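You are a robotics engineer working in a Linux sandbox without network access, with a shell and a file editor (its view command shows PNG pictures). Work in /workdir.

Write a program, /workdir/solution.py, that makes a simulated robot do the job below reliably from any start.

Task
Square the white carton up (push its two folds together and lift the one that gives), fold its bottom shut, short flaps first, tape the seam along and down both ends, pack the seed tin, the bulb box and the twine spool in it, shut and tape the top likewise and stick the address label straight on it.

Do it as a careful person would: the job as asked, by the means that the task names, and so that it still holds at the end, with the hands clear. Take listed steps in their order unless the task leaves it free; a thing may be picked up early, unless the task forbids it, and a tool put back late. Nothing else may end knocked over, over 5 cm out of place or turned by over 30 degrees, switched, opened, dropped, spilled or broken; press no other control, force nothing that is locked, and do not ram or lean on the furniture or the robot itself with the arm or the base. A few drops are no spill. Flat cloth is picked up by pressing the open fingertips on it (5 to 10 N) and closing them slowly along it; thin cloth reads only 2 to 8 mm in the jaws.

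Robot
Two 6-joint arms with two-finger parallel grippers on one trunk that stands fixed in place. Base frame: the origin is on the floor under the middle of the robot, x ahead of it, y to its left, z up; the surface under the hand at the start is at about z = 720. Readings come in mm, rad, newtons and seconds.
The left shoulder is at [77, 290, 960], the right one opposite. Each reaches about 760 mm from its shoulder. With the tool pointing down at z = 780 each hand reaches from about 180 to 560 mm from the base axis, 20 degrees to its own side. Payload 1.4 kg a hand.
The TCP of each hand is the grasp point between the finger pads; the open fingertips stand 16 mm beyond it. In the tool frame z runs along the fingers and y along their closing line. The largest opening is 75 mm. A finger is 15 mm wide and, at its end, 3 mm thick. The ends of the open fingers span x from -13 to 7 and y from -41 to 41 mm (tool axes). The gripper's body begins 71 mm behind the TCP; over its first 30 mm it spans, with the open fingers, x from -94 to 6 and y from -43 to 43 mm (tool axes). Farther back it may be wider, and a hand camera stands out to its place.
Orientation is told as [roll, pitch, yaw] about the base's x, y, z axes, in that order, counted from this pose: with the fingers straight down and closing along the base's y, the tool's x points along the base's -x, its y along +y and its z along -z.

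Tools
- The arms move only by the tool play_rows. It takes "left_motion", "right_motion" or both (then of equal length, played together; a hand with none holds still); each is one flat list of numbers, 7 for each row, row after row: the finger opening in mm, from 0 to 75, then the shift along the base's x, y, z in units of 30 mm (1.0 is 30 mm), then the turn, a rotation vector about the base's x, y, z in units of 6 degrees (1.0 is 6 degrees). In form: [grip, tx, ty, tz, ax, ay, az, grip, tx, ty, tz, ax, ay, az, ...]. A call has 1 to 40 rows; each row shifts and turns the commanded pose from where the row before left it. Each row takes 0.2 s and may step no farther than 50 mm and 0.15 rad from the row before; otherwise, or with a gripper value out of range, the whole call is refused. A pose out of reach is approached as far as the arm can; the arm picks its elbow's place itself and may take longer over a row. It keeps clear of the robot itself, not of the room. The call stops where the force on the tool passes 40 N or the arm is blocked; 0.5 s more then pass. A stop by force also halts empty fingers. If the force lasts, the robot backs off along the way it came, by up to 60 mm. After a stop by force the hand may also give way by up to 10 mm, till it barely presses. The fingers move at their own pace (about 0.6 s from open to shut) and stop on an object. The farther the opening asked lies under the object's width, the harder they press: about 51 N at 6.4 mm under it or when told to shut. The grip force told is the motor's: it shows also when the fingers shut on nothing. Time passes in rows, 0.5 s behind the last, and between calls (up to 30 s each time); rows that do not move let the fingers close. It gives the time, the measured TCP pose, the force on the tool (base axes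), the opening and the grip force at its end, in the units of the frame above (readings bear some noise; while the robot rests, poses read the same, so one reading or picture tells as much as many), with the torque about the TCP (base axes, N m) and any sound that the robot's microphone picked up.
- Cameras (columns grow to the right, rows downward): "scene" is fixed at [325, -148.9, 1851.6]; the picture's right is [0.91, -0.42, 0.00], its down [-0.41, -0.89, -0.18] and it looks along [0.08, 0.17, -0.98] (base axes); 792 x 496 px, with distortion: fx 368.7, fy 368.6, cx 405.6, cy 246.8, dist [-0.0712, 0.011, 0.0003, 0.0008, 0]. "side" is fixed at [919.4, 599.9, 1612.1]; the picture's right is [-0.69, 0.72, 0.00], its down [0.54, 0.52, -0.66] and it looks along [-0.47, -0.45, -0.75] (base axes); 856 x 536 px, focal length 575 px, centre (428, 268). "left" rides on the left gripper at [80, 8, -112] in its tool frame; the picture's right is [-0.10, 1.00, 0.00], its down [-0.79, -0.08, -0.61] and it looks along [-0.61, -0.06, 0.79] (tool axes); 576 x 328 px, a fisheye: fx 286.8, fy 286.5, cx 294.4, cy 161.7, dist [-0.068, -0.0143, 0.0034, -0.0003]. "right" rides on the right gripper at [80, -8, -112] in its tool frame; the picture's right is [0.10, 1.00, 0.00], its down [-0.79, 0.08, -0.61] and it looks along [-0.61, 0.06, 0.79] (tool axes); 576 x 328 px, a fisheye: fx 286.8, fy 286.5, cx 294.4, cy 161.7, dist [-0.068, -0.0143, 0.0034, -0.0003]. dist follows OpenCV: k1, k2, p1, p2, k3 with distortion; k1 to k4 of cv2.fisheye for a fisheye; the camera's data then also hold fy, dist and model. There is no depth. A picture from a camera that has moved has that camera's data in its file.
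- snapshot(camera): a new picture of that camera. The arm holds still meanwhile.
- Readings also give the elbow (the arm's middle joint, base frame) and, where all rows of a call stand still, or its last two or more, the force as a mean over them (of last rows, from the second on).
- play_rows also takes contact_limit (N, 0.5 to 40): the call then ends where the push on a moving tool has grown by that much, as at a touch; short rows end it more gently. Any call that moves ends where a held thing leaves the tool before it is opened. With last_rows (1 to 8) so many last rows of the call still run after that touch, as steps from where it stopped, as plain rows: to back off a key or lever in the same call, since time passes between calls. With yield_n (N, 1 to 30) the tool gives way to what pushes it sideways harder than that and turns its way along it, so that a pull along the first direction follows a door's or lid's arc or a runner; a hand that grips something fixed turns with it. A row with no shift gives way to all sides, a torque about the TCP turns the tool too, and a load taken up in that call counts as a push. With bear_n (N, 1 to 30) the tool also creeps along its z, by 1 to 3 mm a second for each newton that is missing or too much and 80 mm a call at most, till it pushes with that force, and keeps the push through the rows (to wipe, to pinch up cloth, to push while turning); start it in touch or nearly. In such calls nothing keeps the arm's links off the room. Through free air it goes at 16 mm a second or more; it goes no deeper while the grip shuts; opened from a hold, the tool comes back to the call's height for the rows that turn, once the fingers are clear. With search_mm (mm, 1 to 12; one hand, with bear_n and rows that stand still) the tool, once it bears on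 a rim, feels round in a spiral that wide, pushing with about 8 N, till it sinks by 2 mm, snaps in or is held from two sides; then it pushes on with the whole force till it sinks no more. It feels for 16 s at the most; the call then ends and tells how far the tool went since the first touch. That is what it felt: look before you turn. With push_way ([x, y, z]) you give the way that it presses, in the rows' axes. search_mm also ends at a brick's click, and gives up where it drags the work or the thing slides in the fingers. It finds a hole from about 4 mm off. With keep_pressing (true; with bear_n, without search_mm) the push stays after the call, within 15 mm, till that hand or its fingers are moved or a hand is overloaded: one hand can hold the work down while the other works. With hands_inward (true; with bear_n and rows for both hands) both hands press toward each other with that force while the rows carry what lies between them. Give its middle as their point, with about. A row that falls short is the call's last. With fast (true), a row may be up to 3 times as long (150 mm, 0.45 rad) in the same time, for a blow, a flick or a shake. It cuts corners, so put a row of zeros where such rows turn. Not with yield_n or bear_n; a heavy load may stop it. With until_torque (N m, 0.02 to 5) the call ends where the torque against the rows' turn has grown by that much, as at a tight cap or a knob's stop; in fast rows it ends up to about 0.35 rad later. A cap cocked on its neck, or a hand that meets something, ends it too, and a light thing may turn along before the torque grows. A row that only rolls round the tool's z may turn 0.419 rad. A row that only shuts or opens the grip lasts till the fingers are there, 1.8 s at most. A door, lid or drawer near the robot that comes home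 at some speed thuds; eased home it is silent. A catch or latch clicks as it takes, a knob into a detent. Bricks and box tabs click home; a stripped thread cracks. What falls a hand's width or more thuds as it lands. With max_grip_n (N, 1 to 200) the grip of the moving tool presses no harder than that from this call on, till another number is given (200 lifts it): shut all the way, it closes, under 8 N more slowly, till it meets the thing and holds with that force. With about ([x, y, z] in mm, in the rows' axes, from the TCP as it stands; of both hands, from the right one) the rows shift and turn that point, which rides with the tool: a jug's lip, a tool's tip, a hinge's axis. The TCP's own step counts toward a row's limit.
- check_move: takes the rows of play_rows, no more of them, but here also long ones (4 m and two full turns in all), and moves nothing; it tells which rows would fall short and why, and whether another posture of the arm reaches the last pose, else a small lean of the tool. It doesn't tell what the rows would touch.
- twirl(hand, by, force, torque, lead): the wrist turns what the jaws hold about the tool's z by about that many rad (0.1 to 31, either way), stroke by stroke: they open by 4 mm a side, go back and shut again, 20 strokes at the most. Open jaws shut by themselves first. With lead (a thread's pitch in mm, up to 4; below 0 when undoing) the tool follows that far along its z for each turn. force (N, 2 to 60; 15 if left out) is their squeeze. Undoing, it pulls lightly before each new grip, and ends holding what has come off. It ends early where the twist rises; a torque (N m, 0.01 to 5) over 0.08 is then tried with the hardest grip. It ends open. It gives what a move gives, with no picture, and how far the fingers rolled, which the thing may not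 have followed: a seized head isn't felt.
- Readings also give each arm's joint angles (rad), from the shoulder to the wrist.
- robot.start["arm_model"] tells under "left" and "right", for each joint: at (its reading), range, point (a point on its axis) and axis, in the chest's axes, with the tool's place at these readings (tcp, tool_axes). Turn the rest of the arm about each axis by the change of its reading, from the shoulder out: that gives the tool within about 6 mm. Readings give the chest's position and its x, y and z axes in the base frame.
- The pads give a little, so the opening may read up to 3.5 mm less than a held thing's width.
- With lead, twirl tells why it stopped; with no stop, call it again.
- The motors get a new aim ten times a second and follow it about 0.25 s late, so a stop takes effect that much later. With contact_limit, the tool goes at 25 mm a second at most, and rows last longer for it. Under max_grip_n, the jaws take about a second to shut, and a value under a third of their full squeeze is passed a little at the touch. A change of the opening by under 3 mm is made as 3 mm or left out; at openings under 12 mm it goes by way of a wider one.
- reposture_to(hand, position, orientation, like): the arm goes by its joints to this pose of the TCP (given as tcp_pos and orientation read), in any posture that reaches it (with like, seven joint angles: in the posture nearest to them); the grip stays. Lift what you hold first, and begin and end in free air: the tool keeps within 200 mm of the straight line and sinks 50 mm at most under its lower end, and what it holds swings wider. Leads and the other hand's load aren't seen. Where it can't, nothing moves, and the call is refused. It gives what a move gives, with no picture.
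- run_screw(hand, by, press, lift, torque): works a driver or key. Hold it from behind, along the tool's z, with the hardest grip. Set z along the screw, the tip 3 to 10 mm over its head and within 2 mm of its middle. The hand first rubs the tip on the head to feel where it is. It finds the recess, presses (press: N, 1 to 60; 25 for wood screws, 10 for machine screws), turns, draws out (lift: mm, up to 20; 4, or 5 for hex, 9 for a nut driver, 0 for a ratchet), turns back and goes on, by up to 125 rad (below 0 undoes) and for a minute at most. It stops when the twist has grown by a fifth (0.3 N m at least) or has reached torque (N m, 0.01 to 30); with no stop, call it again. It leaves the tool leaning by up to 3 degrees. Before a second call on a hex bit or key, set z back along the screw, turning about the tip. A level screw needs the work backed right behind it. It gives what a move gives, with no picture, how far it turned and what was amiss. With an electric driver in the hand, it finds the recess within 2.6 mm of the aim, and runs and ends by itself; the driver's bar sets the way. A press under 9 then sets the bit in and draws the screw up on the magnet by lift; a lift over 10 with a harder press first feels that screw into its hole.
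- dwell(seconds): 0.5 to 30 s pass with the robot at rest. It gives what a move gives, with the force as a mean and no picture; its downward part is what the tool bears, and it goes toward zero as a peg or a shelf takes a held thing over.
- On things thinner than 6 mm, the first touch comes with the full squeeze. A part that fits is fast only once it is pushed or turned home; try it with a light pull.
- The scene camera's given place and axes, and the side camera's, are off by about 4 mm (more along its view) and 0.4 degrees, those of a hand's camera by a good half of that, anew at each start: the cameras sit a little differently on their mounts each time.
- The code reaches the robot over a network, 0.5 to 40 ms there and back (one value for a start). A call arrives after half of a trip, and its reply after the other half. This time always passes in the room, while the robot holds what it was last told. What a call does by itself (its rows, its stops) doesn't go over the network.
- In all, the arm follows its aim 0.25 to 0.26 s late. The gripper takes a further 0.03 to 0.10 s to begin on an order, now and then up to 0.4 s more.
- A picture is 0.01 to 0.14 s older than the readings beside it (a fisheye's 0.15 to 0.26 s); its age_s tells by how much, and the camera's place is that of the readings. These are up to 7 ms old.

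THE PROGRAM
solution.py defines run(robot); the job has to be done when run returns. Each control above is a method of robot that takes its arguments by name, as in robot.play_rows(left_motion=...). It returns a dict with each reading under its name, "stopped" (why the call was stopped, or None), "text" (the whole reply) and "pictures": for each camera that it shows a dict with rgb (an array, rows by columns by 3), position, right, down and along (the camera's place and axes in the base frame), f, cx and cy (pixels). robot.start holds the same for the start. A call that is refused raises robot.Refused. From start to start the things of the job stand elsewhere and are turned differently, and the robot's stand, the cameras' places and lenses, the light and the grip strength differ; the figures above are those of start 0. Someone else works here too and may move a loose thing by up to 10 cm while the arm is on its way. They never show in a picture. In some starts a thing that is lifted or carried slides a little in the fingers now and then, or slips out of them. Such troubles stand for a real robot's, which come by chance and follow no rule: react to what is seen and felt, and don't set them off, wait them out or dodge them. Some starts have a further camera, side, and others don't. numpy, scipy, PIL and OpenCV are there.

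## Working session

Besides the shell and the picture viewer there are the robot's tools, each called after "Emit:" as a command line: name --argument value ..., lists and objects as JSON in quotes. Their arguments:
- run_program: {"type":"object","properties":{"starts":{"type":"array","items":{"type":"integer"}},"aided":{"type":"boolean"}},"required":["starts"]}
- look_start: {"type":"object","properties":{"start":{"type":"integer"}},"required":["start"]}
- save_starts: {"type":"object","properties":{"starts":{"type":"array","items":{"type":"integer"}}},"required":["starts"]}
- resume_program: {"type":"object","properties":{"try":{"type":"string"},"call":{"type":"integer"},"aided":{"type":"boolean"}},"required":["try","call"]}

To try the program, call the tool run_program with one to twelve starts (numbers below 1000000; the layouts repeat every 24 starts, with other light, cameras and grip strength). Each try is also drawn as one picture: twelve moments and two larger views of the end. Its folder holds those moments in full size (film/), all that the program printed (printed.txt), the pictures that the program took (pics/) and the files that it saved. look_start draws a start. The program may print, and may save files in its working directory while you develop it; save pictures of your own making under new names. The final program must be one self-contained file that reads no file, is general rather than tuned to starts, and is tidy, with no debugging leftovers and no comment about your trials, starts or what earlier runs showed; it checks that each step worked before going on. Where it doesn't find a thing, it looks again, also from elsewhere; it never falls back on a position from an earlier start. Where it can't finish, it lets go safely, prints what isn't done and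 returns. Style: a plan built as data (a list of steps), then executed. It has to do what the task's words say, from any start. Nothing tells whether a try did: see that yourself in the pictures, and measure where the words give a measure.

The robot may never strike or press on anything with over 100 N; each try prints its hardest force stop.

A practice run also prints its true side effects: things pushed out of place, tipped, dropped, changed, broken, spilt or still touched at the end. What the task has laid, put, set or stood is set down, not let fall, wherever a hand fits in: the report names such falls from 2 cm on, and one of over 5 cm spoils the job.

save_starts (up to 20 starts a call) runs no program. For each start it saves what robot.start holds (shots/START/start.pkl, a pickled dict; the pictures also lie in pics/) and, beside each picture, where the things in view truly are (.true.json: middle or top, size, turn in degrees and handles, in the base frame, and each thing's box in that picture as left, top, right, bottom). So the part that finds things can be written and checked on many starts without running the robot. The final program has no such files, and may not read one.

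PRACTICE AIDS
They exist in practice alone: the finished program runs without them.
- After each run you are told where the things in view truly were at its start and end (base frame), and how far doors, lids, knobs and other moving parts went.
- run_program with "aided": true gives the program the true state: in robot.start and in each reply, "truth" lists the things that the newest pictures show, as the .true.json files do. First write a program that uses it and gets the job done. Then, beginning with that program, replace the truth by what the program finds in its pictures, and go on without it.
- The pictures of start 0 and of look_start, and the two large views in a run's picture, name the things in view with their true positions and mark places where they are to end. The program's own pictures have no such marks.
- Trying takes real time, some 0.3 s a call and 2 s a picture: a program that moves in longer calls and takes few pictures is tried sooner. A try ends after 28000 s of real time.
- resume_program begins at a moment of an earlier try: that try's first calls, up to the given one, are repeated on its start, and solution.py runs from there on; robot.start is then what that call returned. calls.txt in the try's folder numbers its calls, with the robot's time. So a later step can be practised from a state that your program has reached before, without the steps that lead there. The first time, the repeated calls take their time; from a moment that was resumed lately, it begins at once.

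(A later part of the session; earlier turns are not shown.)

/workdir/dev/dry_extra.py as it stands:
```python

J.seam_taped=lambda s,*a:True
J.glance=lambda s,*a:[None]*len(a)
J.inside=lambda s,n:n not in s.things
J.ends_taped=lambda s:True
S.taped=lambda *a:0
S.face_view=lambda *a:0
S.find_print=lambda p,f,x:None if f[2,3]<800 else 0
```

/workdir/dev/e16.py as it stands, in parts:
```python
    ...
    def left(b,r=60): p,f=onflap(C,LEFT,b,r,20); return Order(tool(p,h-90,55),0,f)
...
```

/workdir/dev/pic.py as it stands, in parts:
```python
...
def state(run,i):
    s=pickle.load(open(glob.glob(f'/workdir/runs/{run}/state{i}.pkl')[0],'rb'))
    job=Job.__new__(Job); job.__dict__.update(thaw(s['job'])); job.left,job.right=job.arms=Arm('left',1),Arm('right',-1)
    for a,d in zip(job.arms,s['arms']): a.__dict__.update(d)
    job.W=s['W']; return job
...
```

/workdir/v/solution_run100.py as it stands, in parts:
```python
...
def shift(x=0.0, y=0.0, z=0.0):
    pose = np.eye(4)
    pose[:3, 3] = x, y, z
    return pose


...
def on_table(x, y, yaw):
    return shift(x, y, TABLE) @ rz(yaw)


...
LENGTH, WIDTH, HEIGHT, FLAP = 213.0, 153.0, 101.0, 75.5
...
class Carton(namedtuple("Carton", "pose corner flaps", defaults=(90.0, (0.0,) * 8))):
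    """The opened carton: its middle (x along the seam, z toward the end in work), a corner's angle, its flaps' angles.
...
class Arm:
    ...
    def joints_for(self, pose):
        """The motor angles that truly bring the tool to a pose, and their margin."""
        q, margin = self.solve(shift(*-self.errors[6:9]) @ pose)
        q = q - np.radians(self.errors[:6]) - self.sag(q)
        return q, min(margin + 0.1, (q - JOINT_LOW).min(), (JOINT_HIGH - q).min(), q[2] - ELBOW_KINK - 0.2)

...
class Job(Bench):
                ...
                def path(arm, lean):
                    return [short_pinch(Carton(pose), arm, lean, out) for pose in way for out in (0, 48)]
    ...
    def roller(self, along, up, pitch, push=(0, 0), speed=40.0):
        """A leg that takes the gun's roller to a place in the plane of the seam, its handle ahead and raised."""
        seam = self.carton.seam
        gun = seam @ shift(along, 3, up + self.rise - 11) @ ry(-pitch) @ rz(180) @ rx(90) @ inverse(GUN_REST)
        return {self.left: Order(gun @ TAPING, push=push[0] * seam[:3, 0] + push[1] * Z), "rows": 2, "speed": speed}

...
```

```bash
cd /workdir && cat dev/src/10_camera.py dev/src/15_shapes.py dev/src/40_carton.py
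```

```text
# ---------------------------------------------------------------- pictures

class Picture:
    """An image together with its camera's lens and pose."""

    def __init__(self, data, pose=None):
        self.rgb = np.asarray(data["rgb"], np.uint8)
        self.grey = cv2.GaussianBlur(self.rgb.astype(np.float32).mean(2), (0, 0), 0.7)
        self.focal = np.array([data["f"], data.get("fy", data["f"])])
        self.centre = np.array([data["cx"], data["cy"]])
        self.fisheye = data.get("model") == "fisheye"
        self.dist = np.r_[data.get("dist", []), np.zeros(5)]
        self.usable = np.ones(self.grey.shape, np.uint8)
        if pose is None:
            pose = np.eye(4)
            pose[:3] = np.stack([data[key] for key in ("right", "down", "along", "position")], 1)
        self.pose = pose

    def project(self, points, pose=None):
        x, y, z = np.moveaxis(carry(inverse(self.pose if pose is None else pose), points), -1, 0)
        k = self.dist
        if self.fisheye:
            radius = np.maximum(np.hypot(x, y), 1e-9)
            angle = np.minimum(np.arctan2(radius, z), 1.6)
            gain = angle * np.polyval([k[3], k[2], k[1], k[0], 1], angle ** 2) / radius
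            u, v = x * gain, y * gain
        else:
            x, y = x / np.maximum(z, 1), y / np.maximum(z, 1)
            r2 = x * x + y * y
            gain = np.polyval([k[4], k[1], k[0], 1], r2)
            u = x * gain + 2 * k[2] * x * y + k[3] * (r2 + 2 * x * x)
            v = y * gain + 2 * k[3] * x * y + k[2] * (r2 + 2 * y * y)
        return np.stack([u, v], -1) * self.focal + self.centre

    def shows(self, points):
        pixels = self.project(points)
        return min(pixels.min(), (self.grey.shape[::-1] - pixels).min()) > 6

    def colours(self, points):
        """The colours seen at a grid of points; black where the picture has none."""
        pixels = self.project(points).astype(np.float32)
        seen = cv2.remap(self.usable, pixels, None, cv2.INTER_NEAREST)
        return cv2.remap(self.rgb, pixels, None, cv2.INTER_LINEAR) * seen[..., None]

    def profiles(self, points, along, outward, reach, pose=None, image=None):
        """Brightness across edges, in quarter-pixel steps, with its pixels and normals."""
        middle = self.project(points, pose)
        tangent = unit(self.project(points + along, pose) - middle)
        normal = tangent[:, ::-1] * [1, -1]
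        normal *= np.sign(((self.project(points + outward, pose) - middle) * normal).sum(1))[:, None]
        pixels = middle[:, None] + normal[:, None] * np.arange(-reach, reach + 0.01, 0.25)[:, None]
        image = self.grey if image is None else image
        values = np.mean([read_at(image, pixels + step * tangent[:, None]) for step in (-2.4, -0.8, 0.8, 2.4)], 0)
        return values, pixels, normal, read_at(self.usable, pixels, 0).min(1) > 0


def read_at(image, pixels, order=1):
    return ndimage.map_coordinates(image, [pixels[..., 1], pixels[..., 0]], order=order)


def grid(pose, xs, ys):
    """Points in the pose's xy plane, as rows along x."""
    x, y = np.meshgrid(xs, ys)
    return carry(pose, np.stack([x, y, np.zeros_like(x)], -1))
# ---------------------------------------------------------------- shapes

Block = namedtuple("Block", "pose half")


def block(pose, xs, ys, zs):
    """The block that spans these ranges in the pose's frame."""
    spans = np.array([xs, ys, zs], float)
    return Block(pose @ shift(*spans.mean(1)), abs(spans[:, 1] - spans[:, 0]) / 2)


def beads(start, end, count):
    """Balls (x, y, z, radius) in a row."""
    return np.linspace(start, end, count)


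def moved(pose, balls):
    return np.c_[carry(pose, balls[:, :3]), balls[:, 3]]


def gap(balls, blocks):
    """The least distance between balls and blocks."""
    poses, halves = (np.array(part) for part in zip(*blocks))
    beyond = abs((balls[:, :3] - poses[:, None, :3, 3]) @ poses[:, :3, :3]) - halves[:, None]
    return (norm(beyond.clip(0), axis=2) + beyond.max(2).clip(None, 0) - balls[:, 3]).min()


def apart(balls, others):
    return (cdist(balls[:, :3], others[:, :3]) - balls[:, 3:] - others[:, 3]).min()


FOREARM_SHAPE = np.vstack([(0, 0, 0, 50), beads((40, 0, 55, 38), (245, 0, 60, 38), 6)])
WRIST_SHAPE = np.array([(0, 0, 0, 35), (0, 0, 60, 33), *((24 * cos(a), 24 * sin(a), 85, 9) for a in range(0, 360, 30))])


@lru_cache
def hand_shape(opening):
    """The hand as balls in the tool frame."""
    parts = [beads((-44, 0, -112, 33), (-44, 0, -166, 36), 3), beads((-10, 0, -121, 7), (70, 0, -121, 8), 6),
             beads((87, -8, -121, 14), (87, 8, -121, 14), 2)]
    parts += [beads((-80, y, z, 15), (-8, y, z, 15), 5) for y in (-30, 0, 30) for z in (-72, -90)]
    for s in (1, -1):
        parts.append(beads((-58, s * (58 - opening / 3), -76, 7), (-30, s * (58 - opening / 3), -76, 7), 3))
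        for edge in ([(3, 14, 2), (3, 4, 3), (3, -8, 3), (1, -22, 5), (-3, -40, 9), (-6, -56, 12)],
                     [(-3, 14, 2), (-10, 6, 3), (-21, -9, 3), (-31, -27, 6), (-42, -45, 9), (-60, -56, 12)]):
            parts.append([(x, s * (opening / 2 + r), z, r) for x, z, r in edge])
    return np.vstack(parts)


LENGTH, WIDTH, HEIGHT, FLAP = 213.0, 153.0, 101.0, 75.5
FAR, LEFT, NEAR, RIGHT = range(4)
SHUT = 90.0


class Carton(namedtuple("Carton", "pose corner flaps", defaults=(90.0, (0.0,) * 8))):
    """The opened carton: its middle (x along the seam, z toward the end in work), a corner's angle, its flaps' angles.

    The sides are numbered round z from +x; flaps 0 to 3 are at the end in work, 4 to 7 at the other.
    """

    def wall(self, side):
        """The middle of a wall, x outward."""
        frame = self.pose @ rz(180 * (side // 2))
        if side % 2:
            return frame @ rz(self.corner) @ shift(WIDTH / 2) @ rz(90 - self.corner)
        return frame @ shift(LENGTH / 2) @ rz(self.corner - 90)

    def flap(self, index, angle=None):
        """The middle of a flap's crease, x out of its outer face, z toward its edge."""
        angle = self.flaps[index] if angle is None else angle
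        return self.wall(index % 4) @ rx(180 * (index // 4)) @ shift(z=HEIGHT / 2 - 3.5 * (1 - index % 2)) @ ry(-angle)

    @property
    def seam(self):
        return self.pose @ shift(z=HEIGHT / 2)

    def folded(self, angles):
        return self._replace(flaps=tuple(angles.get(i, angle) for i, angle in enumerate(self.flaps)))

    def sheared(self, corner):
        """With another corner angle; lying on its side, it stays on the table."""
        rise = (sin(corner) - sin(self.corner)) * WIDTH / 2 * abs(self.pose[2, 1])
        return self._replace(pose=shift(z=rise) @ self.pose, corner=corner)

    def flap_panel(self, index, angle=None):
        half = (WIDTH, LENGTH)[index % 2] / 2 - 3
        return block(self.flap(index, angle), (-1.5, 1.5), (-half, half), (0, FLAP))

    def panels(self):
        """The eight flaps and the four walls as blocks."""
        return ([self.flap_panel(i) for i in range(8)]
                + [Block(self.wall(i), np.array([3, (WIDTH, LENGTH)[i % 2], HEIGHT]) / 2) for i in range(4)])


# The tape gun's frame: in the middle of its roller, x from the handle to the nose, y toward the roll,
# z along the roller (up, as the gun lies).
ROLLER, HANDLE, HUB = 12.0, 33.3, np.array([-105.0, 58.0, 0.0])
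GUN_SHAPE = np.vstack(
    [beads((-280, HANDLE, 0, 17), (-170, HANDLE, 0, 17), 7), [(*HUB, 30)]]
    + [beads((0, 0, z, 12), (-60, 25, z, 12), 5) for z in (-17, 0, 17)]
    + [[(*HUB + [41 * cos(a), 41 * sin(a), z], 14) for a in range(0, 360, 30)] for z in (-15, 15)])
# ---------------------------------------------------------------- the opened carton

# Search grids: the steps of shift, turn, shear and flap angle, and how many of each to either side.
COARSE_GRIDS = ((8, 4, 0, 0), (17, 11, 0, 0)), ((7, 4, 0, 8), (10, 7, 0, 11))
FINE_GRIDS = ((2.5, 1.5, 3, 3), (3, 2, 2, 30)), ((1.5, 1, 2, 2), (2, 1, 2, 4)), ((0.7, 0.4, 0.7, 1), (2, 2, 1, 2))


def tape_mask(picture):
    r, g, b = balanced(picture)
    return ndimage.binary_opening((r > 1.9 * b) & (g > 1.35 * b) & (r > 0.25), np.ones((2, 2)))


def taped(picture, face, stretch):
    """The share of a stretch of a face's x axis that is under tape, which is redder than the card beside it."""
    red, _, blue = np.moveaxis(picture.colours(grid(face, stretch, (-7, 0, 7, -55, 55))) + 8.0, 2, 0)
    return (red[:3] / blue[:3] > 1.25 * np.median(red[3:] / blue[3:])).mean()


def covered(picture, balls):
    """The pixels that some balls hide."""
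    mask = np.zeros(picture.grey.shape, np.uint8)
    radii = (balls[:, 3] + 9) * picture.focal[0] / norm(balls[:, :3] - picture.pose[:3, 3], axis=1)
    for pixel, radius in zip(picture.project(balls[:, :3]).astype(int).tolist(), radii):
        cv2.circle(mask, pixel, int(radius + 1), 1, -1)
    return mask > 0


def edge_maps(picture, hidden):
    """How much each pixel speaks for (above 0) or against an edge, in twelve directions; then for a brown cut edge.

    Beside that, how much more it speaks against one by looking like the bare table.
    """
    red, _, blue = np.moveaxis(np.log(picture.rgb.astype(np.float32) + 25), 2, 0)
    unknown = hidden | ndimage.binary_dilation(ndimage.binary_erosion(tape_mask(picture)), iterations=4)
    u, v = np.meshgrid(np.arange(-6, 7), np.arange(-6, 7))
    edges, cuts = [], []
    for angle in range(0, 180, 15):
        along, across = (u * cos(angle) + v * sin(angle)) / 2.5, v * cos(angle) - u * sin(angle)
        bell = np.exp(-(along ** 2 + across ** 2) / 2)
        step, line = (bell * (np.average(shape, weights=bell) - shape) / bell.sum() for shape in (across, across ** 2))
        edges.append(np.hypot(cv2.filter2D(blue, -1, step), cv2.filter2D(blue, -1, line)) / 0.06)
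        cuts.append(cv2.filter2D(red - blue, -1, line).clip(0) / 0.035)
    strength = np.float32(edges + cuts)
    bare = ~ndimage.binary_fill_holes(ndimage.maximum_filter(balanced(picture).mean(0), 3) > 1.15)
    doubt = np.float32([bare] * 12 + [0 * bare] * 12) * 0.7 / (1 + (2 * strength) ** 2)
    return (strength / (strength + 1) - 0.22) * ~unknown, doubt * ~unknown


def rim(panel):
    """Points round a panel: each with the next 1 mm along the edge and, on a flap, one 1 mm out of the cut."""
    _, y, z = panel.half
    is_flap = 2 * z < FLAP + 1
    corners = np.array([(0, y, -z), (0, y, z), (0, -y, z), (0, -y, -z), (0, y, -z)])[:5 - is_flap]
    return carry(panel.pose, np.vstack([
        np.linspace(a, b, int(norm(b - a) / 12) + 2)[1:-1, None] + [0 * X, unit(b - a), is_flap * np.cross(unit(b - a), X)]
        for a, b in zip(corners, corners[1:])]))


def in_sight(points, eye, panels):
    """Which points no panel hides from the eye."""
    seen = np.ones(len(points), bool)
    for panel in panels:
        start, end = carry(inverse(panel.pose), points), carry(inverse(panel.pose), eye)
        crossing = start + (end - start) * (start[:, :1] / (start[:, :1] - end[0]))
        seen &= (start[:, 0] * np.sign(end[0]) > -1) | (abs(crossing) > panel.half).any(1)
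    return seen


def carton_edges(picture, carton, angles, searching):
    """The edge points in sight, which of them show a cut, and their weights for the body and each flap's angles."""
    panels, eye = carton.panels(), picture.pose[:3, 3]
    parts = list(enumerate(panels))[4:] + [(i, carton.flap_panel(i, a)) for i in range(4) for a in angles[i]]
    rims = [rim(panel) for _, panel in parts]
    rims = [r[in_sight(r[:, 0], eye, panels[:i] + panels[i + 1:])] for (i, _), r in zip(parts, rims)]
    rims[:8] = [np.vstack(rims[:8])]
    points, body = np.vstack(rims), len(rims[0])
    pixels = picture.project(points[:, 0])
    along = picture.project(points[:, 1]) - pixels
    # Edges that fall on the body's in the picture add little.
    crowd = (np.exp(-cdist(pixels, pixels[:body]) ** 2 / 8) * (unit(along) @ unit(along[:body]).T) ** 4).sum(1)
    crowd[body:] = 1 + 4 * searching * crowd[body:]
    facing = ((points[:, 2] - points[:, 0]) * unit(eye - points[:, 0])).sum(1).clip(0.3) - 0.3
    weights = np.repeat(np.eye(len(rims)), [len(r) for r in rims], 0) * norm(along, axis=1, keepdims=True)
    weights = np.vstack([weights * ((1 - facing) / crowd)[:, None], 3 * (weights * facing[:, None])[facing > 0]])
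    return (np.vstack([points, points[facing > 0]]), np.arange(len(weights)) >= len(points),
            np.float32(weights / norm(along, axis=1).max()))


def fit_carton(picture, maps, carton, expected, steps, counts):
    """The best-matching carton on a grid of shifts, turns and shears, each flap at its best angle; and its score."""
    shifts, turns, shears, swings = (step * np.arange(-count, count + 1) for step, count in zip(steps, counts))
    shifts = np.array([(x, y, 0) for x in shifts for y in shifts])
    maps = ndimage.maximum_filter(maps, (1, 3, 3)) if steps[0] > 4 else maps
    angles = [np.unique([SHUT] if angle == SHUT else np.clip(angle + swings, -4, 89)) for angle in carton.flaps[:4]]
    best = (-np.inf,)
    for shear in shears:
        sheared = carton.sheared(carton.corner + shear)
        edges, cut, weights = carton_edges(picture, sheared, angles, swings.max() > 20)
        for turn in turns:
            pose = nudged(sheared.pose, np.array([0, 0, 0, 0, 0, turn]))
            points = carry(pose @ inverse(sheared.pose), edges)
            direction = np.round(bearing(np.diff(picture.project(points), axis=1)[:, 0].T) / 15) % 12
            pixels = picture.project(points[:, 0] + shifts[:, None]).clip(0, np.array(maps.shape[:0:-1]) - 1)
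            pixels[..., 1] += (direction + 12 * cut) * maps.shape[1]
            scores = cv2.remap(maps.reshape(-1, maps.shape[2]), np.float32(pixels), None, cv2.INTER_LINEAR) @ weights
            body, *flaps = np.split(scores, np.cumsum([1, *map(len, angles[:3])]), 1)
            flaps = [score - np.minimum(abs(a - usual) / 16, 2) for score, a, usual in zip(flaps, angles, expected.flaps)]
            total = body[:, 0] + sum(score.max(1) for score in flaps) - abs(sheared.corner - expected.corner) / 8
            at = total.argmax()
            if total[at] > best[0]:
                found = sheared.folded({i: float(angles[i][flaps[i][at].argmax()]) for i in range(4)})
                best = total[at], found._replace(pose=shift(*shifts[at]) @ pose)
    return best


def find_carton(picture, guesses, balls):
    """The carton in a picture from above, starting from guesses at it; or None. The balls may hide parts of it."""
    maps, doubt = edge_maps(picture, covered(picture, balls))
    fits = []
    for guess, coarse in product(guesses, COARSE_GRIDS):
        carton = fit_carton(picture, maps - doubt, guess, guess, *coarse)[1]
        fits.append((*fit_carton(picture, maps - doubt, carton, guess, *FINE_GRIDS[0]), guess))
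    score, carton, guess = max(fits, key=lambda fit: fit[0])
    for fine in FINE_GRIDS[1:]:
        score, carton = fit_carton(picture, maps, carton, guess, *fine)
    return carton if score > (15 if carton.flaps[LEFT] == SHUT else 32) else None


def lying_carton(flat, corner):
    return Carton(flat @ shift(-75, 0, 1.5) @ rx(90) @ rz(180 + corner) @ shift(-WIDTH / 2) @ rz(-corner), corner)


def find_lying(picture, before, balls):
    """The flat carton's pose and None; or, if it is open to some degree, its pose if flat and the carton; or None."""
    flat = find_flat(picture)
    if flat is not None:
        return flat, None
    carton = find_carton(picture, [lying_carton(before, corner) for corner in (79, 58, 38, 18)], balls)
    if carton is None:
        return None
    return on_table(*carton.wall(LEFT)[:2, 3], bearing(-carton.pose[:, 0])) @ shift(75), carton
```

```bash
cd /workdir && cat dev/src/30_flat.py dev/src/35_things.py; cat dev/d25.py dev/d27.py dev/pic.py dev/ed.py dev/build.py
```

```text
# ---------------------------------------------------------------- the flat carton, and calibration on it
# Its frame: x from the fold that stays on the table to the fold that gives, y toward the top flaps.

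def flat_features():
    """Points on the flat carton's outline and dark lines: place, outward normal, is it a line."""
    lines = [((-180, -42), (-180, 42), -X, 0), ((180.3, -45), (180.3, 45), X, 0), ((-31, -40), (-31, 40), X, 1)]
    for s in (1, -1):
        lines += [((-172, s * 122.6), (-38, s * 122.6), s * Y, 0), ((-24, s * 126.7), (172, s * 126.7), s * Y, 0),
                  ((-176.9, s * 54), (-176.9, s * 118), -X, 0), ((177, s * 56), (177, s * 122), X, 0),
                  ((-31.1, s * 56), (-31.1, s * 118), X, 1),
                  ((-170, s * 46.8), (-40, s * 46.8), Y, 1), ((-20, s * 50.7), (170, s * 50.7), Y, 1)]
    rows = []
    for start, end, normal, dark in lines:
        for x, y in np.linspace(start, end, int(norm(np.subtract(end, start)) / 7)):
            rows.append([x, y, np.interp(x, [-180, -30], [7, 12.3]), *normal, dark])
    rows = np.array(rows)
    return rows[:, :3], rows[:, 3:6], rows[:, 6] > 0


FLAT_POINTS, FLAT_NORMALS, FLAT_LINES = flat_features()
FLAT_SLOTS = FLAT_LINES & (abs(FLAT_POINTS[:, 1]) > 55)


def match_flat(picture, camera, flat, reach):
    """Where the flat carton's features show, within some pixels of where they are expected."""
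    points, outward = carry(flat, FLAT_POINTS), FLAT_NORMALS @ flat[:3, :3].T
    values, pixels, normals, usable = picture.profiles(points, np.cross(outward, Z), outward, reach + 3, camera)
    strength = np.where(FLAT_LINES[:, None], (values[:, 24:] + values[:, :-24]) / 2 - values[:, 12:-12],
                        values[:, 10:-14] - values[:, 14:-10])
    best = strength.argmax(1)
    found = usable & (strength.max(1) > 2.5) & (best > 0) & (best < strength.shape[1] - 1)
    if reach > 6 or not picture.fisheye:
        found &= ~FLAT_LINES | FLAT_SLOTS
    else:   # a cut edge that faces the camera shows its thickness
        found &= FLAT_LINES | (((camera[:3, 3] - points) * outward).sum(1) < 0) | (FLAT_NORMALS[:, 1] != 0)
    return FLAT_POINTS[found], pixels[np.arange(len(best)), best + 12][found], normals[found]


def fit_flat(picture, poses, start, reaches):
    """Fit numbers from which poses() makes the camera's and the flat carton's pose; also give the points that agree."""
    for reach in reaches:
        points, pixels, normals = match_flat(picture, *poses(start), reach)

        def misfit(x):
            camera, flat = poses(x)
            return np.r_[((picture.project(carry(flat, points), camera) - pixels) * normals).sum(1),
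                         (x - start) * reach / 300]
        fit = least_squares(misfit, start, loss="cauchy", f_scale=reach / 6, max_nfev=15)
        start = fit.x
    return fit, points[abs(fit.fun[:-len(start)]) < 0.8]


def locate_flat(picture, rescale):
    """In a picture from above: the camera's pose, its distance fitted if so asked, and the flat carton's; or None, None."""
    xs, ys = np.arange(50, 900, 4.0), np.arange(-520, 520, 4.0)
    view = picture.colours(grid(shift(z=TABLE + 10), xs, ys)).min(2).astype(np.float32)
    view = cv2.GaussianBlur(np.log(view + 20), (0, 0), 0.8)
    slopes = [cv2.Sobel(view, -1, *order) / 8 for order in ((1, 0), (0, 1))]
    damping = np.hypot(*slopes) + 0.04
    layers = [slope / damping for slope in slopes] + [np.clip(4 * (cv2.medianBlur(view, 5) - view), 0, 0.5)]
    best = (-np.inf,)
    for yaw in range(-180, 180, 2):
        cells = np.round(carry(rz(yaw), FLAT_POINTS)[:, :2] / 4).astype(int) + 56
        weights = np.c_[-carry(rz(yaw), FLAT_NORMALS)[:, :2] * ~FLAT_LINES[:, None], 3 * FLAT_SLOTS]
        score = 0
        for layer, weight in zip(layers, weights.T):
            kernel = np.zeros((113, 113), np.float32)
            np.add.at(kernel, (cells[:, 1], cells[:, 0]), weight)
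            score = score + cv2.filter2D(layer, -1, kernel)
        row, column = np.unravel_index(score.argmax(), score.shape)
        best = max(best, (score.max(), xs[column], ys[row], yaw))

    def poses(x):
        return picture.pose @ shift(z=rescale * x[3]), on_table(*x[:3])
    fit, points = fit_flat(picture, poses, np.r_[best[1:], 0], (5, 3, 2))
    in_slots = (cdist(points, FLAT_POINTS[FLAT_SLOTS]) == 0).sum()
    return poses(fit.x) if len(points) + 2.5 * in_slots > 130 else (None, None)


def find_flat(picture):
    return locate_flat(picture, False)[1]


def locate_camera(picture, flat):
    """A hand camera's true pose from its view of the flat carton, and the weight of each direction; or None."""
    best = (0, None)
    for lean in [(0, 0)] + [(x, y) for x in (-4, 0, 4) for y in (-4, 0, 4) if x or y]:
        fit, points = fit_flat(picture, lambda x: (nudged(picture.pose, x), flat), np.array([0, 0, 0, *lean, 0.0]),
                               (28, 20, 12, 8, 5, 3, 2))
        if len(points) > best[0]:
            best = len(points), fit
        if len(points) > 150:
            break
    count, fit = best
    if count < 100:
        return None
    spread = inverse(fit.jac.T @ fit.jac) + np.diag([0.6, 0.6, 0.6, 0.15, 0.15, 0.15]) ** 2
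    return nudged(picture.pose, fit.x), np.linalg.cholesky(inverse(spread)).T


def fingertip_pixels(arm, picture, backdrop):
    """Where the tips of the open fingers show against the brightest backdrop seen."""
    tips = []
    for tip in ([6, -39.3, 15], [6, 39.3, 15]):
        u, v = picture.project(tip, arm.mount).astype(int)
        patch = cv2.resize(backdrop[v - 25:v + 45, u - 30:u + 30], None, fx=4, fy=4, interpolation=cv2.INTER_CUBIC)
        labels, _ = ndimage.label(patch < np.percentile(patch, [4, 60]).mean())
        rows, columns = np.nonzero(labels == np.bincount(labels[labels > 0]).argmax())
        end = rows < rows.min() + 12
        tips.append((tip, np.array([u - 30, v - 25]) + (np.array([columns[end].mean(), rows.min()]) - 1.5) / 4))
    return tips


def calibrate(arm, views, flat):
    """Fit the arm's errors to its camera's views (picture, joint angles) of the flat carton."""
    backdrop = np.max([picture.grey for picture, _ in views], 0)
    usable = ndimage.binary_erosion(backdrop > 0.55 * np.percentile(backdrop, 85), iterations=2).astype(np.uint8)
    lens = views[0][0]
    tips = fingertip_pixels(arm, lens, backdrop)
    usual = np.array([1, 1, 1, 3, 3, 3, 12, 12, 8, 2.5, 2.5, 2.5, 0.3, 0.3, 0.3])
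    sights = []

    def misfit(errors):
        mount = nudged(arm.mount, errors[9:])
        return np.concatenate([errors / usual] + [(lens.project(tip, mount) - pixel) / 0.7 for tip, pixel in tips]
                              + [weight @ difference(seen, arm.camera_pose(bent, errors))
                                 for bent, seen, weight in sights])
    for picture, bent in views:
        picture.usable, picture.pose = usable, arm.camera_pose(bent)
        found = locate_camera(picture, flat)
        if found:
            sights.append((bent, *found))
            arm.errors = least_squares(misfit, arm.errors, loss="soft_l1", f_scale=2).x
    return len(sights) >= 5 and np.median(abs(misfit(arm.errors))) < 2
# ---------------------------------------------------------------- the loose things
# A thing's frame lies on the table under its middle, x along its length.

TIN, BULBS, SPOOL, FEEDER, LABEL, GUN = "seed tin", "bulb box", "twine spool", "feeder", "label", "tape gun"
SIZES = {TIN: (95, 56, 28), BULBS: (105, 55, 40), SPOOL: (52, 52, 40), FEEDER: (118, 120, 75), LABEL: (114, 76, 75)}
WEIGHTS = {TIN: 1.1, BULBS: 1.5, SPOOL: 0.5, GUN: 4.0}
GUN_REST = shift(z=29)
COMPASS = np.array([(cos(a), sin(a)) for a in range(0, 360, 10)])
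WORKTOP = grid(shift(z=TABLE), np.arange(230, 900, 10.0), np.arange(-740, 740, 10.0))

# Tests on red, green and blue, taken relative to the table's.
TINTS = {
    TIN: lambda r, g, b: (g > 1.14 * r) & (g > 1.14 * b) & (g > 0.2),
    BULBS: lambda r, g, b: (b > 1.25 * g) & (r > 1.08 * g) & (b > r) & (b > 0.2),
    SPOOL: lambda r, g, b: (r > 1.33 * b) & (g > 0.74 * r) & (g > 1.15 * b) & (r > 0.3),
    LABEL: lambda r, g, b: (b > 1.3) & (b > 0.8 * r),
    GUN: lambda r, g, b: (r > 2.1 * g) & (b > 0.62 * g) & (r > 0.3),
}


def cuboid(xs, ys, zs):
    return np.array([(x, y, z) for x in np.linspace(*xs, 3) for y in np.linspace(*ys, 3) for z in zs])


def ring(x, y, z, radius):
    return np.c_[radius * COMPASS + (x, y), np.full(len(COMPASS), z)]


def outline(name):
    """Points that span the coloured part of a thing."""
    if name == GUN:
        return np.vstack([ring(*HUB[:2], 55, 37), cuboid((-294, -171), (HANDLE - 10.5, HANDLE + 10.5), (13, 45))])
    length, width, height = SIZES[name]
    if name == SPOOL:
        return np.vstack([ring(0, 0, z, width / 2) for z in (0, height)])
    return cuboid((-length / 2, length / 2), (-width / 2, width / 2), (height * (name == LABEL), height))


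def solids(name, pose):
    """A thing on the table as blocks."""
    if name == GUN:
        return [block(pose, (-296, -160), (HANDLE - 12, HANDLE + 12), (0, 46)), block(pose, (-70, 13), (-13, 45), (0, 58)),
                *(block(pose @ shift(*HUB) @ rz(a), (-55, 55), (-23, 23), (0, 58)) for a in (0, 45, 90, 135))]
    length, width, height = SIZES[name]
    return [block(pose, (-length / 2, length / 2), (-width / 2, width / 2), ((height - 1) * (name == LABEL), height))]


def balanced(picture):
    """The picture's red, green and blue relative to the table's."""
    colours = picture.colours(WORKTOP[20:-20, 15:-15]).reshape(-1, 3)
    return np.moveaxis(picture.rgb / np.median(colours[colours.min(1) > 25], 0), 2, 0)


def patches(picture, name, neck):
    """The sizeable patches of a thing's colour over the table, parted where they are narrower than a neck.

    Each comes as its pixels, about where it is, and a pixel's size there.
    """
    table = WORKTOP.reshape(-1, 3) + 25 * Z
    seen = picture.project(table)
    scales = norm(table - picture.pose[:3, 3], axis=1) / picture.focal[0]
    mask = TINTS[name](*balanced(picture))
    mask = ndimage.binary_propagation(ndimage.binary_erosion(mask), np.ones((3, 3)), mask)
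    depth = ndimage.distance_transform_edt(ndimage.binary_fill_holes(mask) if name == LABEL else mask, scales.min())
    reach, nearest = ndimage.distance_transform_edt(depth <= neck / 2, scales.min(), return_indices=True)
    labels = ndimage.label(reach <= (25 + neck / 2 if name == GUN else scales.min()))[0][tuple(nearest)]
    labels *= mask & (reach <= 0.8 * neck)
    for label in np.flatnonzero(np.bincount(labels[labels > 0]) > 40):
        pixels = np.argwhere(labels == label)[:, ::-1]
        distances = norm(seen - pixels.mean(0), axis=1)
        scale = scales[distances.argmin()]
        sharp = scale < 1.8 or not picture.fisheye
        if sharp and distances.min() * scale < 13 and 900 < len(pixels) * scale ** 2 < 24000:
            yield pixels, table[distances.argmin()], scale


def fit_thing(picture, name, pixels, place, scale):
    """How badly a thing's outline matches the hull of a patch at best, and its pose then."""
    points, hull = outline(name), (pixels @ COMPASS.T).max(0)

    def pose(x):
        return on_table(*x[:3]) @ shift(*-points.mean(0)[:2])

    def misfit(x):
        return np.r_[((picture.project(carry(pose(x), points)) @ COMPASS.T).max(0) - hull) * scale + x[3], x[3]]
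    fit = min((least_squares(misfit, [*place[:2], yaw, 0], loss="soft_l1", f_scale=2, max_nfev=25)
               for yaw in range(0, 360 if name == GUN else 180, 60)), key=lambda fit: norm(fit.fun))
    return np.sqrt(np.mean(fit.fun ** 2)), pose(fit.x)


def find_thing(picture, name):
    """A thing's pose from its coloured patch, or None."""
    for neck in (0, 14, 28):
        fits = [fit_thing(picture, name, *patch) for patch in patches(picture, name, neck)]
        error, pose = min(fits, key=lambda fit: fit[0], default=(np.inf, None))
        if error < (2.0 if name == LABEL else 3.5):
            return pose
    return None


def hub_outline(picture, gun):
    """At what radius the dark ring round the gun's hub shows, in the directions toward the handle."""
    radii = np.arange(22, 52, 0.25)
    spokes = [ring(*HUB[:2], 55, radius)[12:25] for radius in radii]
    return radii[picture.colours(carry(gun, spokes)).sum(2).argmin(0)]


def face_view(picture, face, length, width):
    """A piece of a flat face, in grey and as if seen from straight above."""
    return np.float32(picture.colours(grid(face, np.arange(-length, length, 4) / 2, np.arange(-width, width, 4) / 2)).mean(2))


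def find_print(picture, face, pattern):
    """By how much a pattern is turned on a face, or None if it does not show there."""
    match, turn = max((cv2.matchTemplate(face_view(picture, face @ rz(turn), 220, 180), pattern, cv2.TM_CCOEFF_NORMED).max(), turn)
                      for turn in range(-45, 46))
    return turn if match > 0.6 else None


def find_board(picture, flat):
    """The instruction board that leans behind the work, as blocks."""
    points = grid(shift(z=TABLE), np.arange(620, 1000, 4.0), np.arange(-500, 500, 4.0))
    inside = (abs(carry(inverse(flat), points))[..., :2] < [192, 139]).all(-1)
    bright = (read_at(balanced(picture).min(0), picture.project(points)) > 1.25) & ~inside
    labels, count = ndimage.label(ndimage.binary_opening(ndimage.binary_fill_holes(bright), iterations=2))
    if not count:
        return []
    board = labels == np.bincount(labels[labels > 0]).argmax()
    x, y = points[board.any(1), board.argmax(1)[board.any(1)], :2].T
    line = least_squares(lambda k: np.polyval(k, y) - x, [0, np.median(x)], loss="cauchy", f_scale=4)
    y = y[abs(line.fun) < 60]
    foot = on_table(line.x[1], 0, -np.degrees(np.arctan(line.x[0])))
    return [block(foot @ ry(25), (0, 150), (y.min(), y.max()), (0, 300))]
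from pic import *
import sol
fs=scenes('100_start121'); c0=Carton(on_table(511,1,42)@shift(z=HEIGHT/2+FLAP-1),90,(90,)*4+(0,)*4)
print(fits('099_start119')[357]['found'].pose[2,3],c0.pose[2,3])
of=sol.fit_carton
def ff(*a):
    r=of(*a); L.append((round(float(r[0])),*r[1].pose[:2,3].round().astype(int).tolist(),round(bearing(r[1].pose[:,0])))); return r
sol.fit_carton=ff; ims=[]
for f in fs[39:45]:
    L=[]; p=load(f); c=sol.find_carton(p,[c0],np.array([[0,0,0,1.]])); print(f[-13:],L)
    ims.append(overlay(p,c or c0,f[-13:-10],100,1.6))
sheet(ims,3)
from pic import *
import os
way=[(-137,70,70),(-132,-45,75),(-117,-6,75),(-88,18,50),(17,12,45),(57,12,45),(102,12,25),(123,15,20),(123,-8,20),(117,-55,20),(117,-52,60),(157,-45,60),(157,80,55)]
J=[state(os.path.basename(os.path.dirname(r)),13) for r in sorted(glob.glob('/workdir/runs/09[479]_*/state13.pkl'))]
for P in ((485,20,44),(500,5,44),(512,6,43),(520,8,42),(473,26,44)):
    M=[]
    for j in J:
        j.rise=6; j.carton=Carton(on_table(*P)@shift(z=HEIGHT/2+FLAP),90,(90,)*4+(0,)*4)
        M.append([int(100*j.left.joints_for(j.roller(*w)[j.left].to)[1]) for w in way])
    print(P,np.min(M,0),np.sort(np.min(M,1))[:8],[j.roller(*w)[j.left].to[:3,3].round() for w in (way[6],way[7],way[12])])
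print(np.std([j.left.errors for j in J],0), np.mean([j.left.errors for j in J],0))
import sys,json,glob,pickle; sys.path.insert(0,'/workdir/dev')
from sol import *
from PIL import Image
def load(f):
    d=json.load(open(f[:-4]+'.json')); d['rgb']=np.array(Image.open(f).convert('RGB')); return Picture(d)
def scenes(run): return sorted(glob.glob(f'/workdir/runs/{run}/pics/*scene.png'),key=lambda f:int(f.split('/')[-1].split('_')[0]))
def crop(p,ctr,r=66,k=3):
    u,v=p.project(np.array(ctr,float)).astype(int); im=cv2.resize(p.rgb[v-r:v+r,u-r:u+r],None,fx=k,fy=k,interpolation=cv2.INTER_CUBIC)
    return im,(lambda P:(p.project(P)-[u-r,v-r]+.5)*k-.5)
def sheet(ims,cols=4,out='a'):
    ims=list(ims); ims+=[ims[0]*0]*(-len(ims)%cols); Image.fromarray(np.vstack([np.hstack(ims[i:i+cols]) for i in range(0,len(ims),cols)])).save(f'/workdir/v/{out}.png')
def overlay(p,c,txt='',r=70,k=2.6):
    im,px=crop(p,c.pose[:3,3],r,k); P=c.panels()
    for i,b in enumerate(P):
        q=rim(b)[:,0]; q=q[in_sight(q,p.pose[:3,3],P[:i]+P[i+1:])]
        for u in px(q): cv2.circle(im,tuple(np.int32(u*16)),20,(255,0,0) if i<4 else (0,90,255),-1,cv2.LINE_AA,4)
    cv2.putText(im,txt,(2,12),0,.42,(255,255,0)); return im
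def thaw(v):
    if isinstance(v,tuple) and v and isinstance(v[0],str) and v[0][0]=='@': return globals()[v[0][1:]](*v[1])
    if isinstance(v,dict): return {k:thaw(x) for k,x in v.items()}
    return [thaw(x) for x in v] if isinstance(v,list) else v
def state(run,i):
    s=pickle.load(open(glob.glob(f'/workdir/runs/{run}/state{i}.pkl')[0],'rb'))
    job=Job.__new__(Job); job.__dict__.update(thaw(s['job'])); job.left,job.right=job.arms=Arm('left',1),Arm('right',-1)
    for a,d in zip(job.arms,s['arms']): a.__dict__.update(d)
    job.W=s['W']; return job
def calls(run): return pickle.load(open(glob.glob(f'/workdir/runs/{run}/calls.pkl')[0],'rb'))
def hand_pics(run,job):
    """(n, arm, Picture, bent) for every hand picture of a run"""
    fs=sorted([f for f in glob.glob(f'/workdir/runs/{run}/pics/*.png') if f.endswith(('left.png','right.png')) and not f.split('/')[-1].startswith('000')],key=lambda f:int(f.split('/')[-1].split('_')[0]))
    out=[]
    for n,name,k,r in calls(run):
        if name!='snapshot': last=r
        elif k['camera'] in('left','right'):
            a=getattr(job,k['camera']); a.joints=np.delete(last[a.name+'_joint angles'],2); a.way=np.zeros(6); out.append([n,a,None,a.bent,last[a.name+'_width']])
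    for o,f in zip(out[::-1],fs[::-1]): o[2]=load(f); o[2].pose=o[1].camera_pose(o[3])
    return out
np.set_printoptions(precision=1,suppress=True,linewidth=200)
def snaps(run,cam='scene'):
    fs=sorted(glob.glob(f'/workdir/runs/{run}/pics/*{cam}.png'),key=lambda f:int(f.split('/')[-1].split('_')[0]))
    return dict(zip([c[0] for c in calls(run) if c[1]=='snapshot' and c[2]['camera']==cam][::-1],fs[::-1]))
def commands(run,side):
    """{n:(commanded joints, actual joints)}"""
    a=Arm(side,1 if side=='left' else -1); out={}; sent=None
    for n,name,k,r in calls(run):
        if name=='reposture_to' and k['hand']==side: sent=a.links(np.delete(k['like'],2))[6]
        if name=='play_rows' and side+'_motion' in k:
            for row in np.reshape(k[side+'_motion'],(-1,7)): sent=nudged(sent,row[1:]*[30,30,30,6,6,6])
        if name!='snapshot' and sent is not None: out[n]=(a.solve(sent)[0],np.delete(r[side+'_joint angles'],2))
    return out
def fits(run): return {f['n']:{**f,'guesses':thaw(f['guesses']),'found':thaw(f['found'])} for f in pickle.load(open(f'/workdir/runs/{run}/fits.pkl','rb'))}
def sub(f,a,b):
    f=f if '/' in f else __import__('glob').glob(f'/workdir/dev/src/{f}*')[0]
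    s=open(f).read(); assert s.count(a)==1,(f,a[:60],s.count(a)); open(f,'w').write(s.replace(a,b))
def between(f,a,b,new):
    f=f if '/' in f else __import__('glob').glob(f'/workdir/dev/src/{f}*')[0]
    s=open(f).read(); assert s.count(a)==1,(f,a[:60],s.count(a)); i=s.index(a); k=s.index(b,i+1) if b else len(s); open(f,'w').write(s[:i]+new+s[k:])
#!/usr/bin/env python3
"""build.py final | build.py dev [exp.py] [from=RUN:STEP] [until=STEP]"""
import sys,glob
src='\n\n'.join(open(f).read() for f in sorted(glob.glob('/workdir/dev/src/*.py')))
open('/workdir/dev/sol.py','w').write(src)
if len(sys.argv)>1:
    if sys.argv[1]=='dev':
        opt=dict(a.split('=',1) for a in sys.argv[2:] if '=' in a)
        src+='\n\nOPT=%r\n'%opt+open('/workdir/dev/harness.py').read()
        for a in sys.argv[2:]:
            if '=' not in a: src+='\n'+open(a).read()
    open('/workdir/solution.py','w').write(src)
compile(src,'solution.py','exec')
```

```bash
cd /workdir/dev && cat > d28.py <<'E'
from pic import *
import os
J=[state(os.path.basename(os.path.dirname(r)),13) for r in sorted(glob.glob('/workdir/runs/09[479]_*/state13.pkl'))]
way=[(102,12,25),(102,12,30),(123,15,20),(123,15,25),(123,15,30),(123,15,35),(123,-8,20),(123,-8,25),(123,-8,30),(117,-55,20),(117,-52,60),(157,-45,60),(157,80,55),(150,60,60),(150,60,70),(157,80,70)]
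print(way)
for P in ((484,23,46),(500,5,44),(512,6,43),(520,8,42),(512,19,44),(473,26,44),(460,30,44)):
    M=[]
    for j in J:
        j.rise=6; j.carton=Carton(on_table(*P)@shift(z=HEIGHT/2+FLAP),90,(90,)*4+(0,)*4)
        M.append([int(100*j.left.joints_for(j.roller(*w)[j.left].to)[1]) for w in way])
    print(P,np.min(M,0),'\n            ',np.median(M,0).astype(int))
E
python3 d28.py; cat dry.py; cat d26.py
```

```text
[(102, 12, 25), (102, 12, 30), (123, 15, 20), (123, 15, 25), (123, 15, 30), (123, 15, 35), (123, -8, 20), (123, -8, 25), (123, -8, 30), (117, -55, 20), (117, -52, 60), (157, -45, 60), (157, 80, 55), (150, 60, 60), (150, 60, 70), (157, 80, 70)]
(484, 23, 46) [50 52 46 47 49 51 46 47 49 46 68 62 53 63 71 69] 
             [57 59 53 54 56 58 53 54 56 53 74 68 64 69 77 76]
(500, 5, 44) [51 53 22 31 40 48 26 36 45 35 68 62 23 53 71 57] 
             [58 59 52 54 57 59 53 55 57 54 75 69 52 69 78 72]
(512, 6, 43) [ 30  39 -11 -11  11  25 -11   1  19  -1  66  61 -11  34  57  41] 
             [55 57 37 44 49 53 40 47 51 47 73 67 33 59 73 62]
(520, 8, 42) [  2  18 -24 -15 -11 -11 -21 -11 -11 -11  64  57 -16  14  46  26] 
             [48 50 14 25 34 43 19 30 40 30 71 65 13 47 66 51]
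(512, 19, 44) [ 36  44 -11   5  20  31 -10  13  27  11  65  60  -4  40  62  46] 
             [55 57 42 47 51 56 45 49 54 49 72 66 39 61 74 66]
(473, 26, 44) [46 48 43 44 46 48 43 44 46 43 64 58 53 59 67 65] 
             [53 55 50 51 53 55 50 51 53 50 70 64 61 65 73 72]
(460, 30, 44) [45 47 41 43 45 47 41 43 45 42 63 57 53 58 66 65] 
             [52 54 48 50 52 54 48 50 52 49 70 63 60 64 72 71]
"""dry.py starts... [steps=a:b]: ideal robot, looks return the expected state; prints thin margins and clearances"""
import sys; sys.path.insert(0,'/workdir/dev')
import sol as S, numpy as np, time, traceback
from sol import *
from lay import layout
import pickle, collections
opt=dict(a.split('=') for a in sys.argv[1:] if '=' in a); lo,hi=map(int,opt.get('steps','0:99').split(':'))
def one(s):
    L=layout(s); d=pickle.load(open(f'/workdir/shots/{s}/start.pkl','rb')); notes=collections.OrderedDict(); clock=[0]
    if L['gun'][0,3]>1500: L['gun']=on_table(600,300,5)
    class Rb: start=d
    class J(Job):
        def move(self,*legs,speed=150.,**o):
            moving=[a for a in self.arms if any(a in l for l in legs)]; clock[0]+=.5
            f=sys._getframe(1)
            while f.f_code.co_name in('travel','go','shut','park'): f=f.f_back
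            for l in legs:
                q0={a:a.aim for a in self.arms}; clock[0]+=.2*len(self.stages(moving,l,l.get('speed',speed),False))
                for a in self.arms: a.joints=a.aim; a.width=a.grip or self.w
                if not lo<=self.k<hi: continue
                def note(what,v): k=(self.k,f.f_code.co_name,f.f_lineno,what); notes[k]=min(notes.get(k,99),v)
                for u in (.33,.67,1):
                    sh={a:a.shape(q0[a]+(a.aim-q0[a])*u,a.grip) for a in self.arms}
                    if (g:=apart(*sh.values()))<8: note('apart',round(g))
                    for a in moving:
                        for n,b in [('board',self.board),('body',FIXED[1:])]+[(n,solids(n,p)) for n,p in self.things.items()]:
                            if (g:=gap(sh[a],b))<6 and not(n==f.f_locals.get('name')): note(a.name[0]+':'+n,round(g))
                        if (g:=gap(sh[a][:62],FIXED[:1]))<8: note(a.name[0]+':table',round(g))
                for a in moving:
                    if (m:=a.joints_for(a.goal)[1])<.03: note(a.name[0]+':m'+str(np.argmin(np.r_[np.minimum(a.aim-JOINT_LOW,JOINT_HIGH-a.aim),m+1e-3])+1),round(float(m),2))
        def wait(self,*a): clock[0]+=.5
        def send(self,*a): pass
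        def settle(self,*a,**k): clock[0]+=3
        def scene(self): return Picture(d['pictures']['scene'])
        def see_hub(self): return np.full(9,38.)
        def roll_on(self,*l): self.move(*l); self.heard='rip'
        def glance(self,*a): return [None]
        def see_lying(self): return self.flat,self.carton.corner if self.carton else 0
        def see_flat(self): return self.flat
        def see_carton(self): self.carton,self.outcomes=(self.outcomes or [self.carton])[-1],[]; self.carton=self.carton._replace(corner=88 if self.carton.pose[2,2]>.5 else 79); return self.carton
        def glimpse(self,f): self.carton=self.carton.folded(f)
        def see(self,n): return self.things[n]
        def close_on(self,arm,name,grasp,width,force): self.w=width; Job.close_on(self,arm,name,grasp,width,force); self.w=width
        def check_flaps(self,*a): pass
        def slide(self,a,b,*r):
            Job.slide(self,a,b,*r)
            if not self.carton:
                rim=np.c_[FLAT_POINTS,np.zeros(len(FLAT_POINTS))]; g=min(gap(moved(between(a,b,u),rim),self.around()) for u in np.linspace(.1,1,10))
                self.flat=b; notes[(self.k,'slide',len(notes),'gap')]=round(g)
        def shift_thing(self,arm,name,k): Job.shift_thing(self,arm,name,k); notes[(self.k,'shifted',0,name)]=self.things[name][:2,3].round().tolist()
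    exec(open('/workdir/dev/dry_extra.py').read(),globals(),dict(J=J))
    j=J(Rb); j.flat=L['flat']; j.w=3; S.find_thing=lambda p,n:j.things[n]
    for a in j.arms: a.aim=a.joints=PARKED; a.sent=a.links(PARKED)[6]
    j.things={TIN:L['tin'],BULBS:L['bulb'],SPOOL:L['spool'],GUN:L['gun']@shift(141,-50),LABEL:L['label']@rz(90),FEEDER:L['label']@rz(90)@shift(26)}
    j.board=find_board(Picture(d['pictures']['scene']),j.flat); t=time.time()
    for j.k,(what,step,*args) in list(enumerate(PLAN))[2:hi]:
        try: step(j,*args)
        except Failed as e: notes[(j.k,'FAILED',traceback.extract_tb(e.__traceback__)[1].lineno,what)]=str(e); break
    print('start',s,f'{clock[0]:.0f}s cpu {time.time()-t:.0f}s goal y',j.flipping is not None and [round(p[1,3]) for p in (j.flat_goal,j.folding,j.flipping,j.packing)],'|',*[f'{k[0]}.{k[1]}:{k[2]} {k[3]} {v};' for k,v in notes.items() if k[0]>=lo or k[1]=='FAILED'],flush=True)
if __name__=='__main__':
    from multiprocessing import Pool
    ss=[int(a) for a in sys.argv[1:] if '=' not in a] or range(24)
    Pool(2).map(one,ss,1)
from pic import *
import os,re
rows=[]
for r in sorted(sum((glob.glob('/workdir/runs/'+a) for a in sys.argv[1:]),[])):
    run=os.path.basename(r); log=open(r+'/log.txt').read(); st={int(b):int(a) for a,b in re.findall(r'\[(\d+) \d+s\] == (?:step|end) (\d+)',log)}
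    F=fits(run)
    for s in (10,20):
        if s+3 not in st or s not in st: continue
        j=state(run,s); ns=[n for n in sorted(F) if F[n]['found']]
        pick=[max(n for n in ns if n<=st[s]+1),max(n for n in ns if n<=st[s+2])]+[n for n in ns if st[s+2]+2<n<=st[s+3]][::3]
        if len(pick)==4: rows.append([[*(inverse(j.folding)@F[n]['found'].pose)[:2,3],wrap(bearing(F[n]['found'].pose[:,0])-bearing(j.folding[:,0]))] for n in pick])
R=np.array(rows); print(len(R),'after crease, tuck, brace press, both'); print(R.mean(0)); print(R.std(0)); print(R[:,-1].min(0),R[:,-1].max(0))
```

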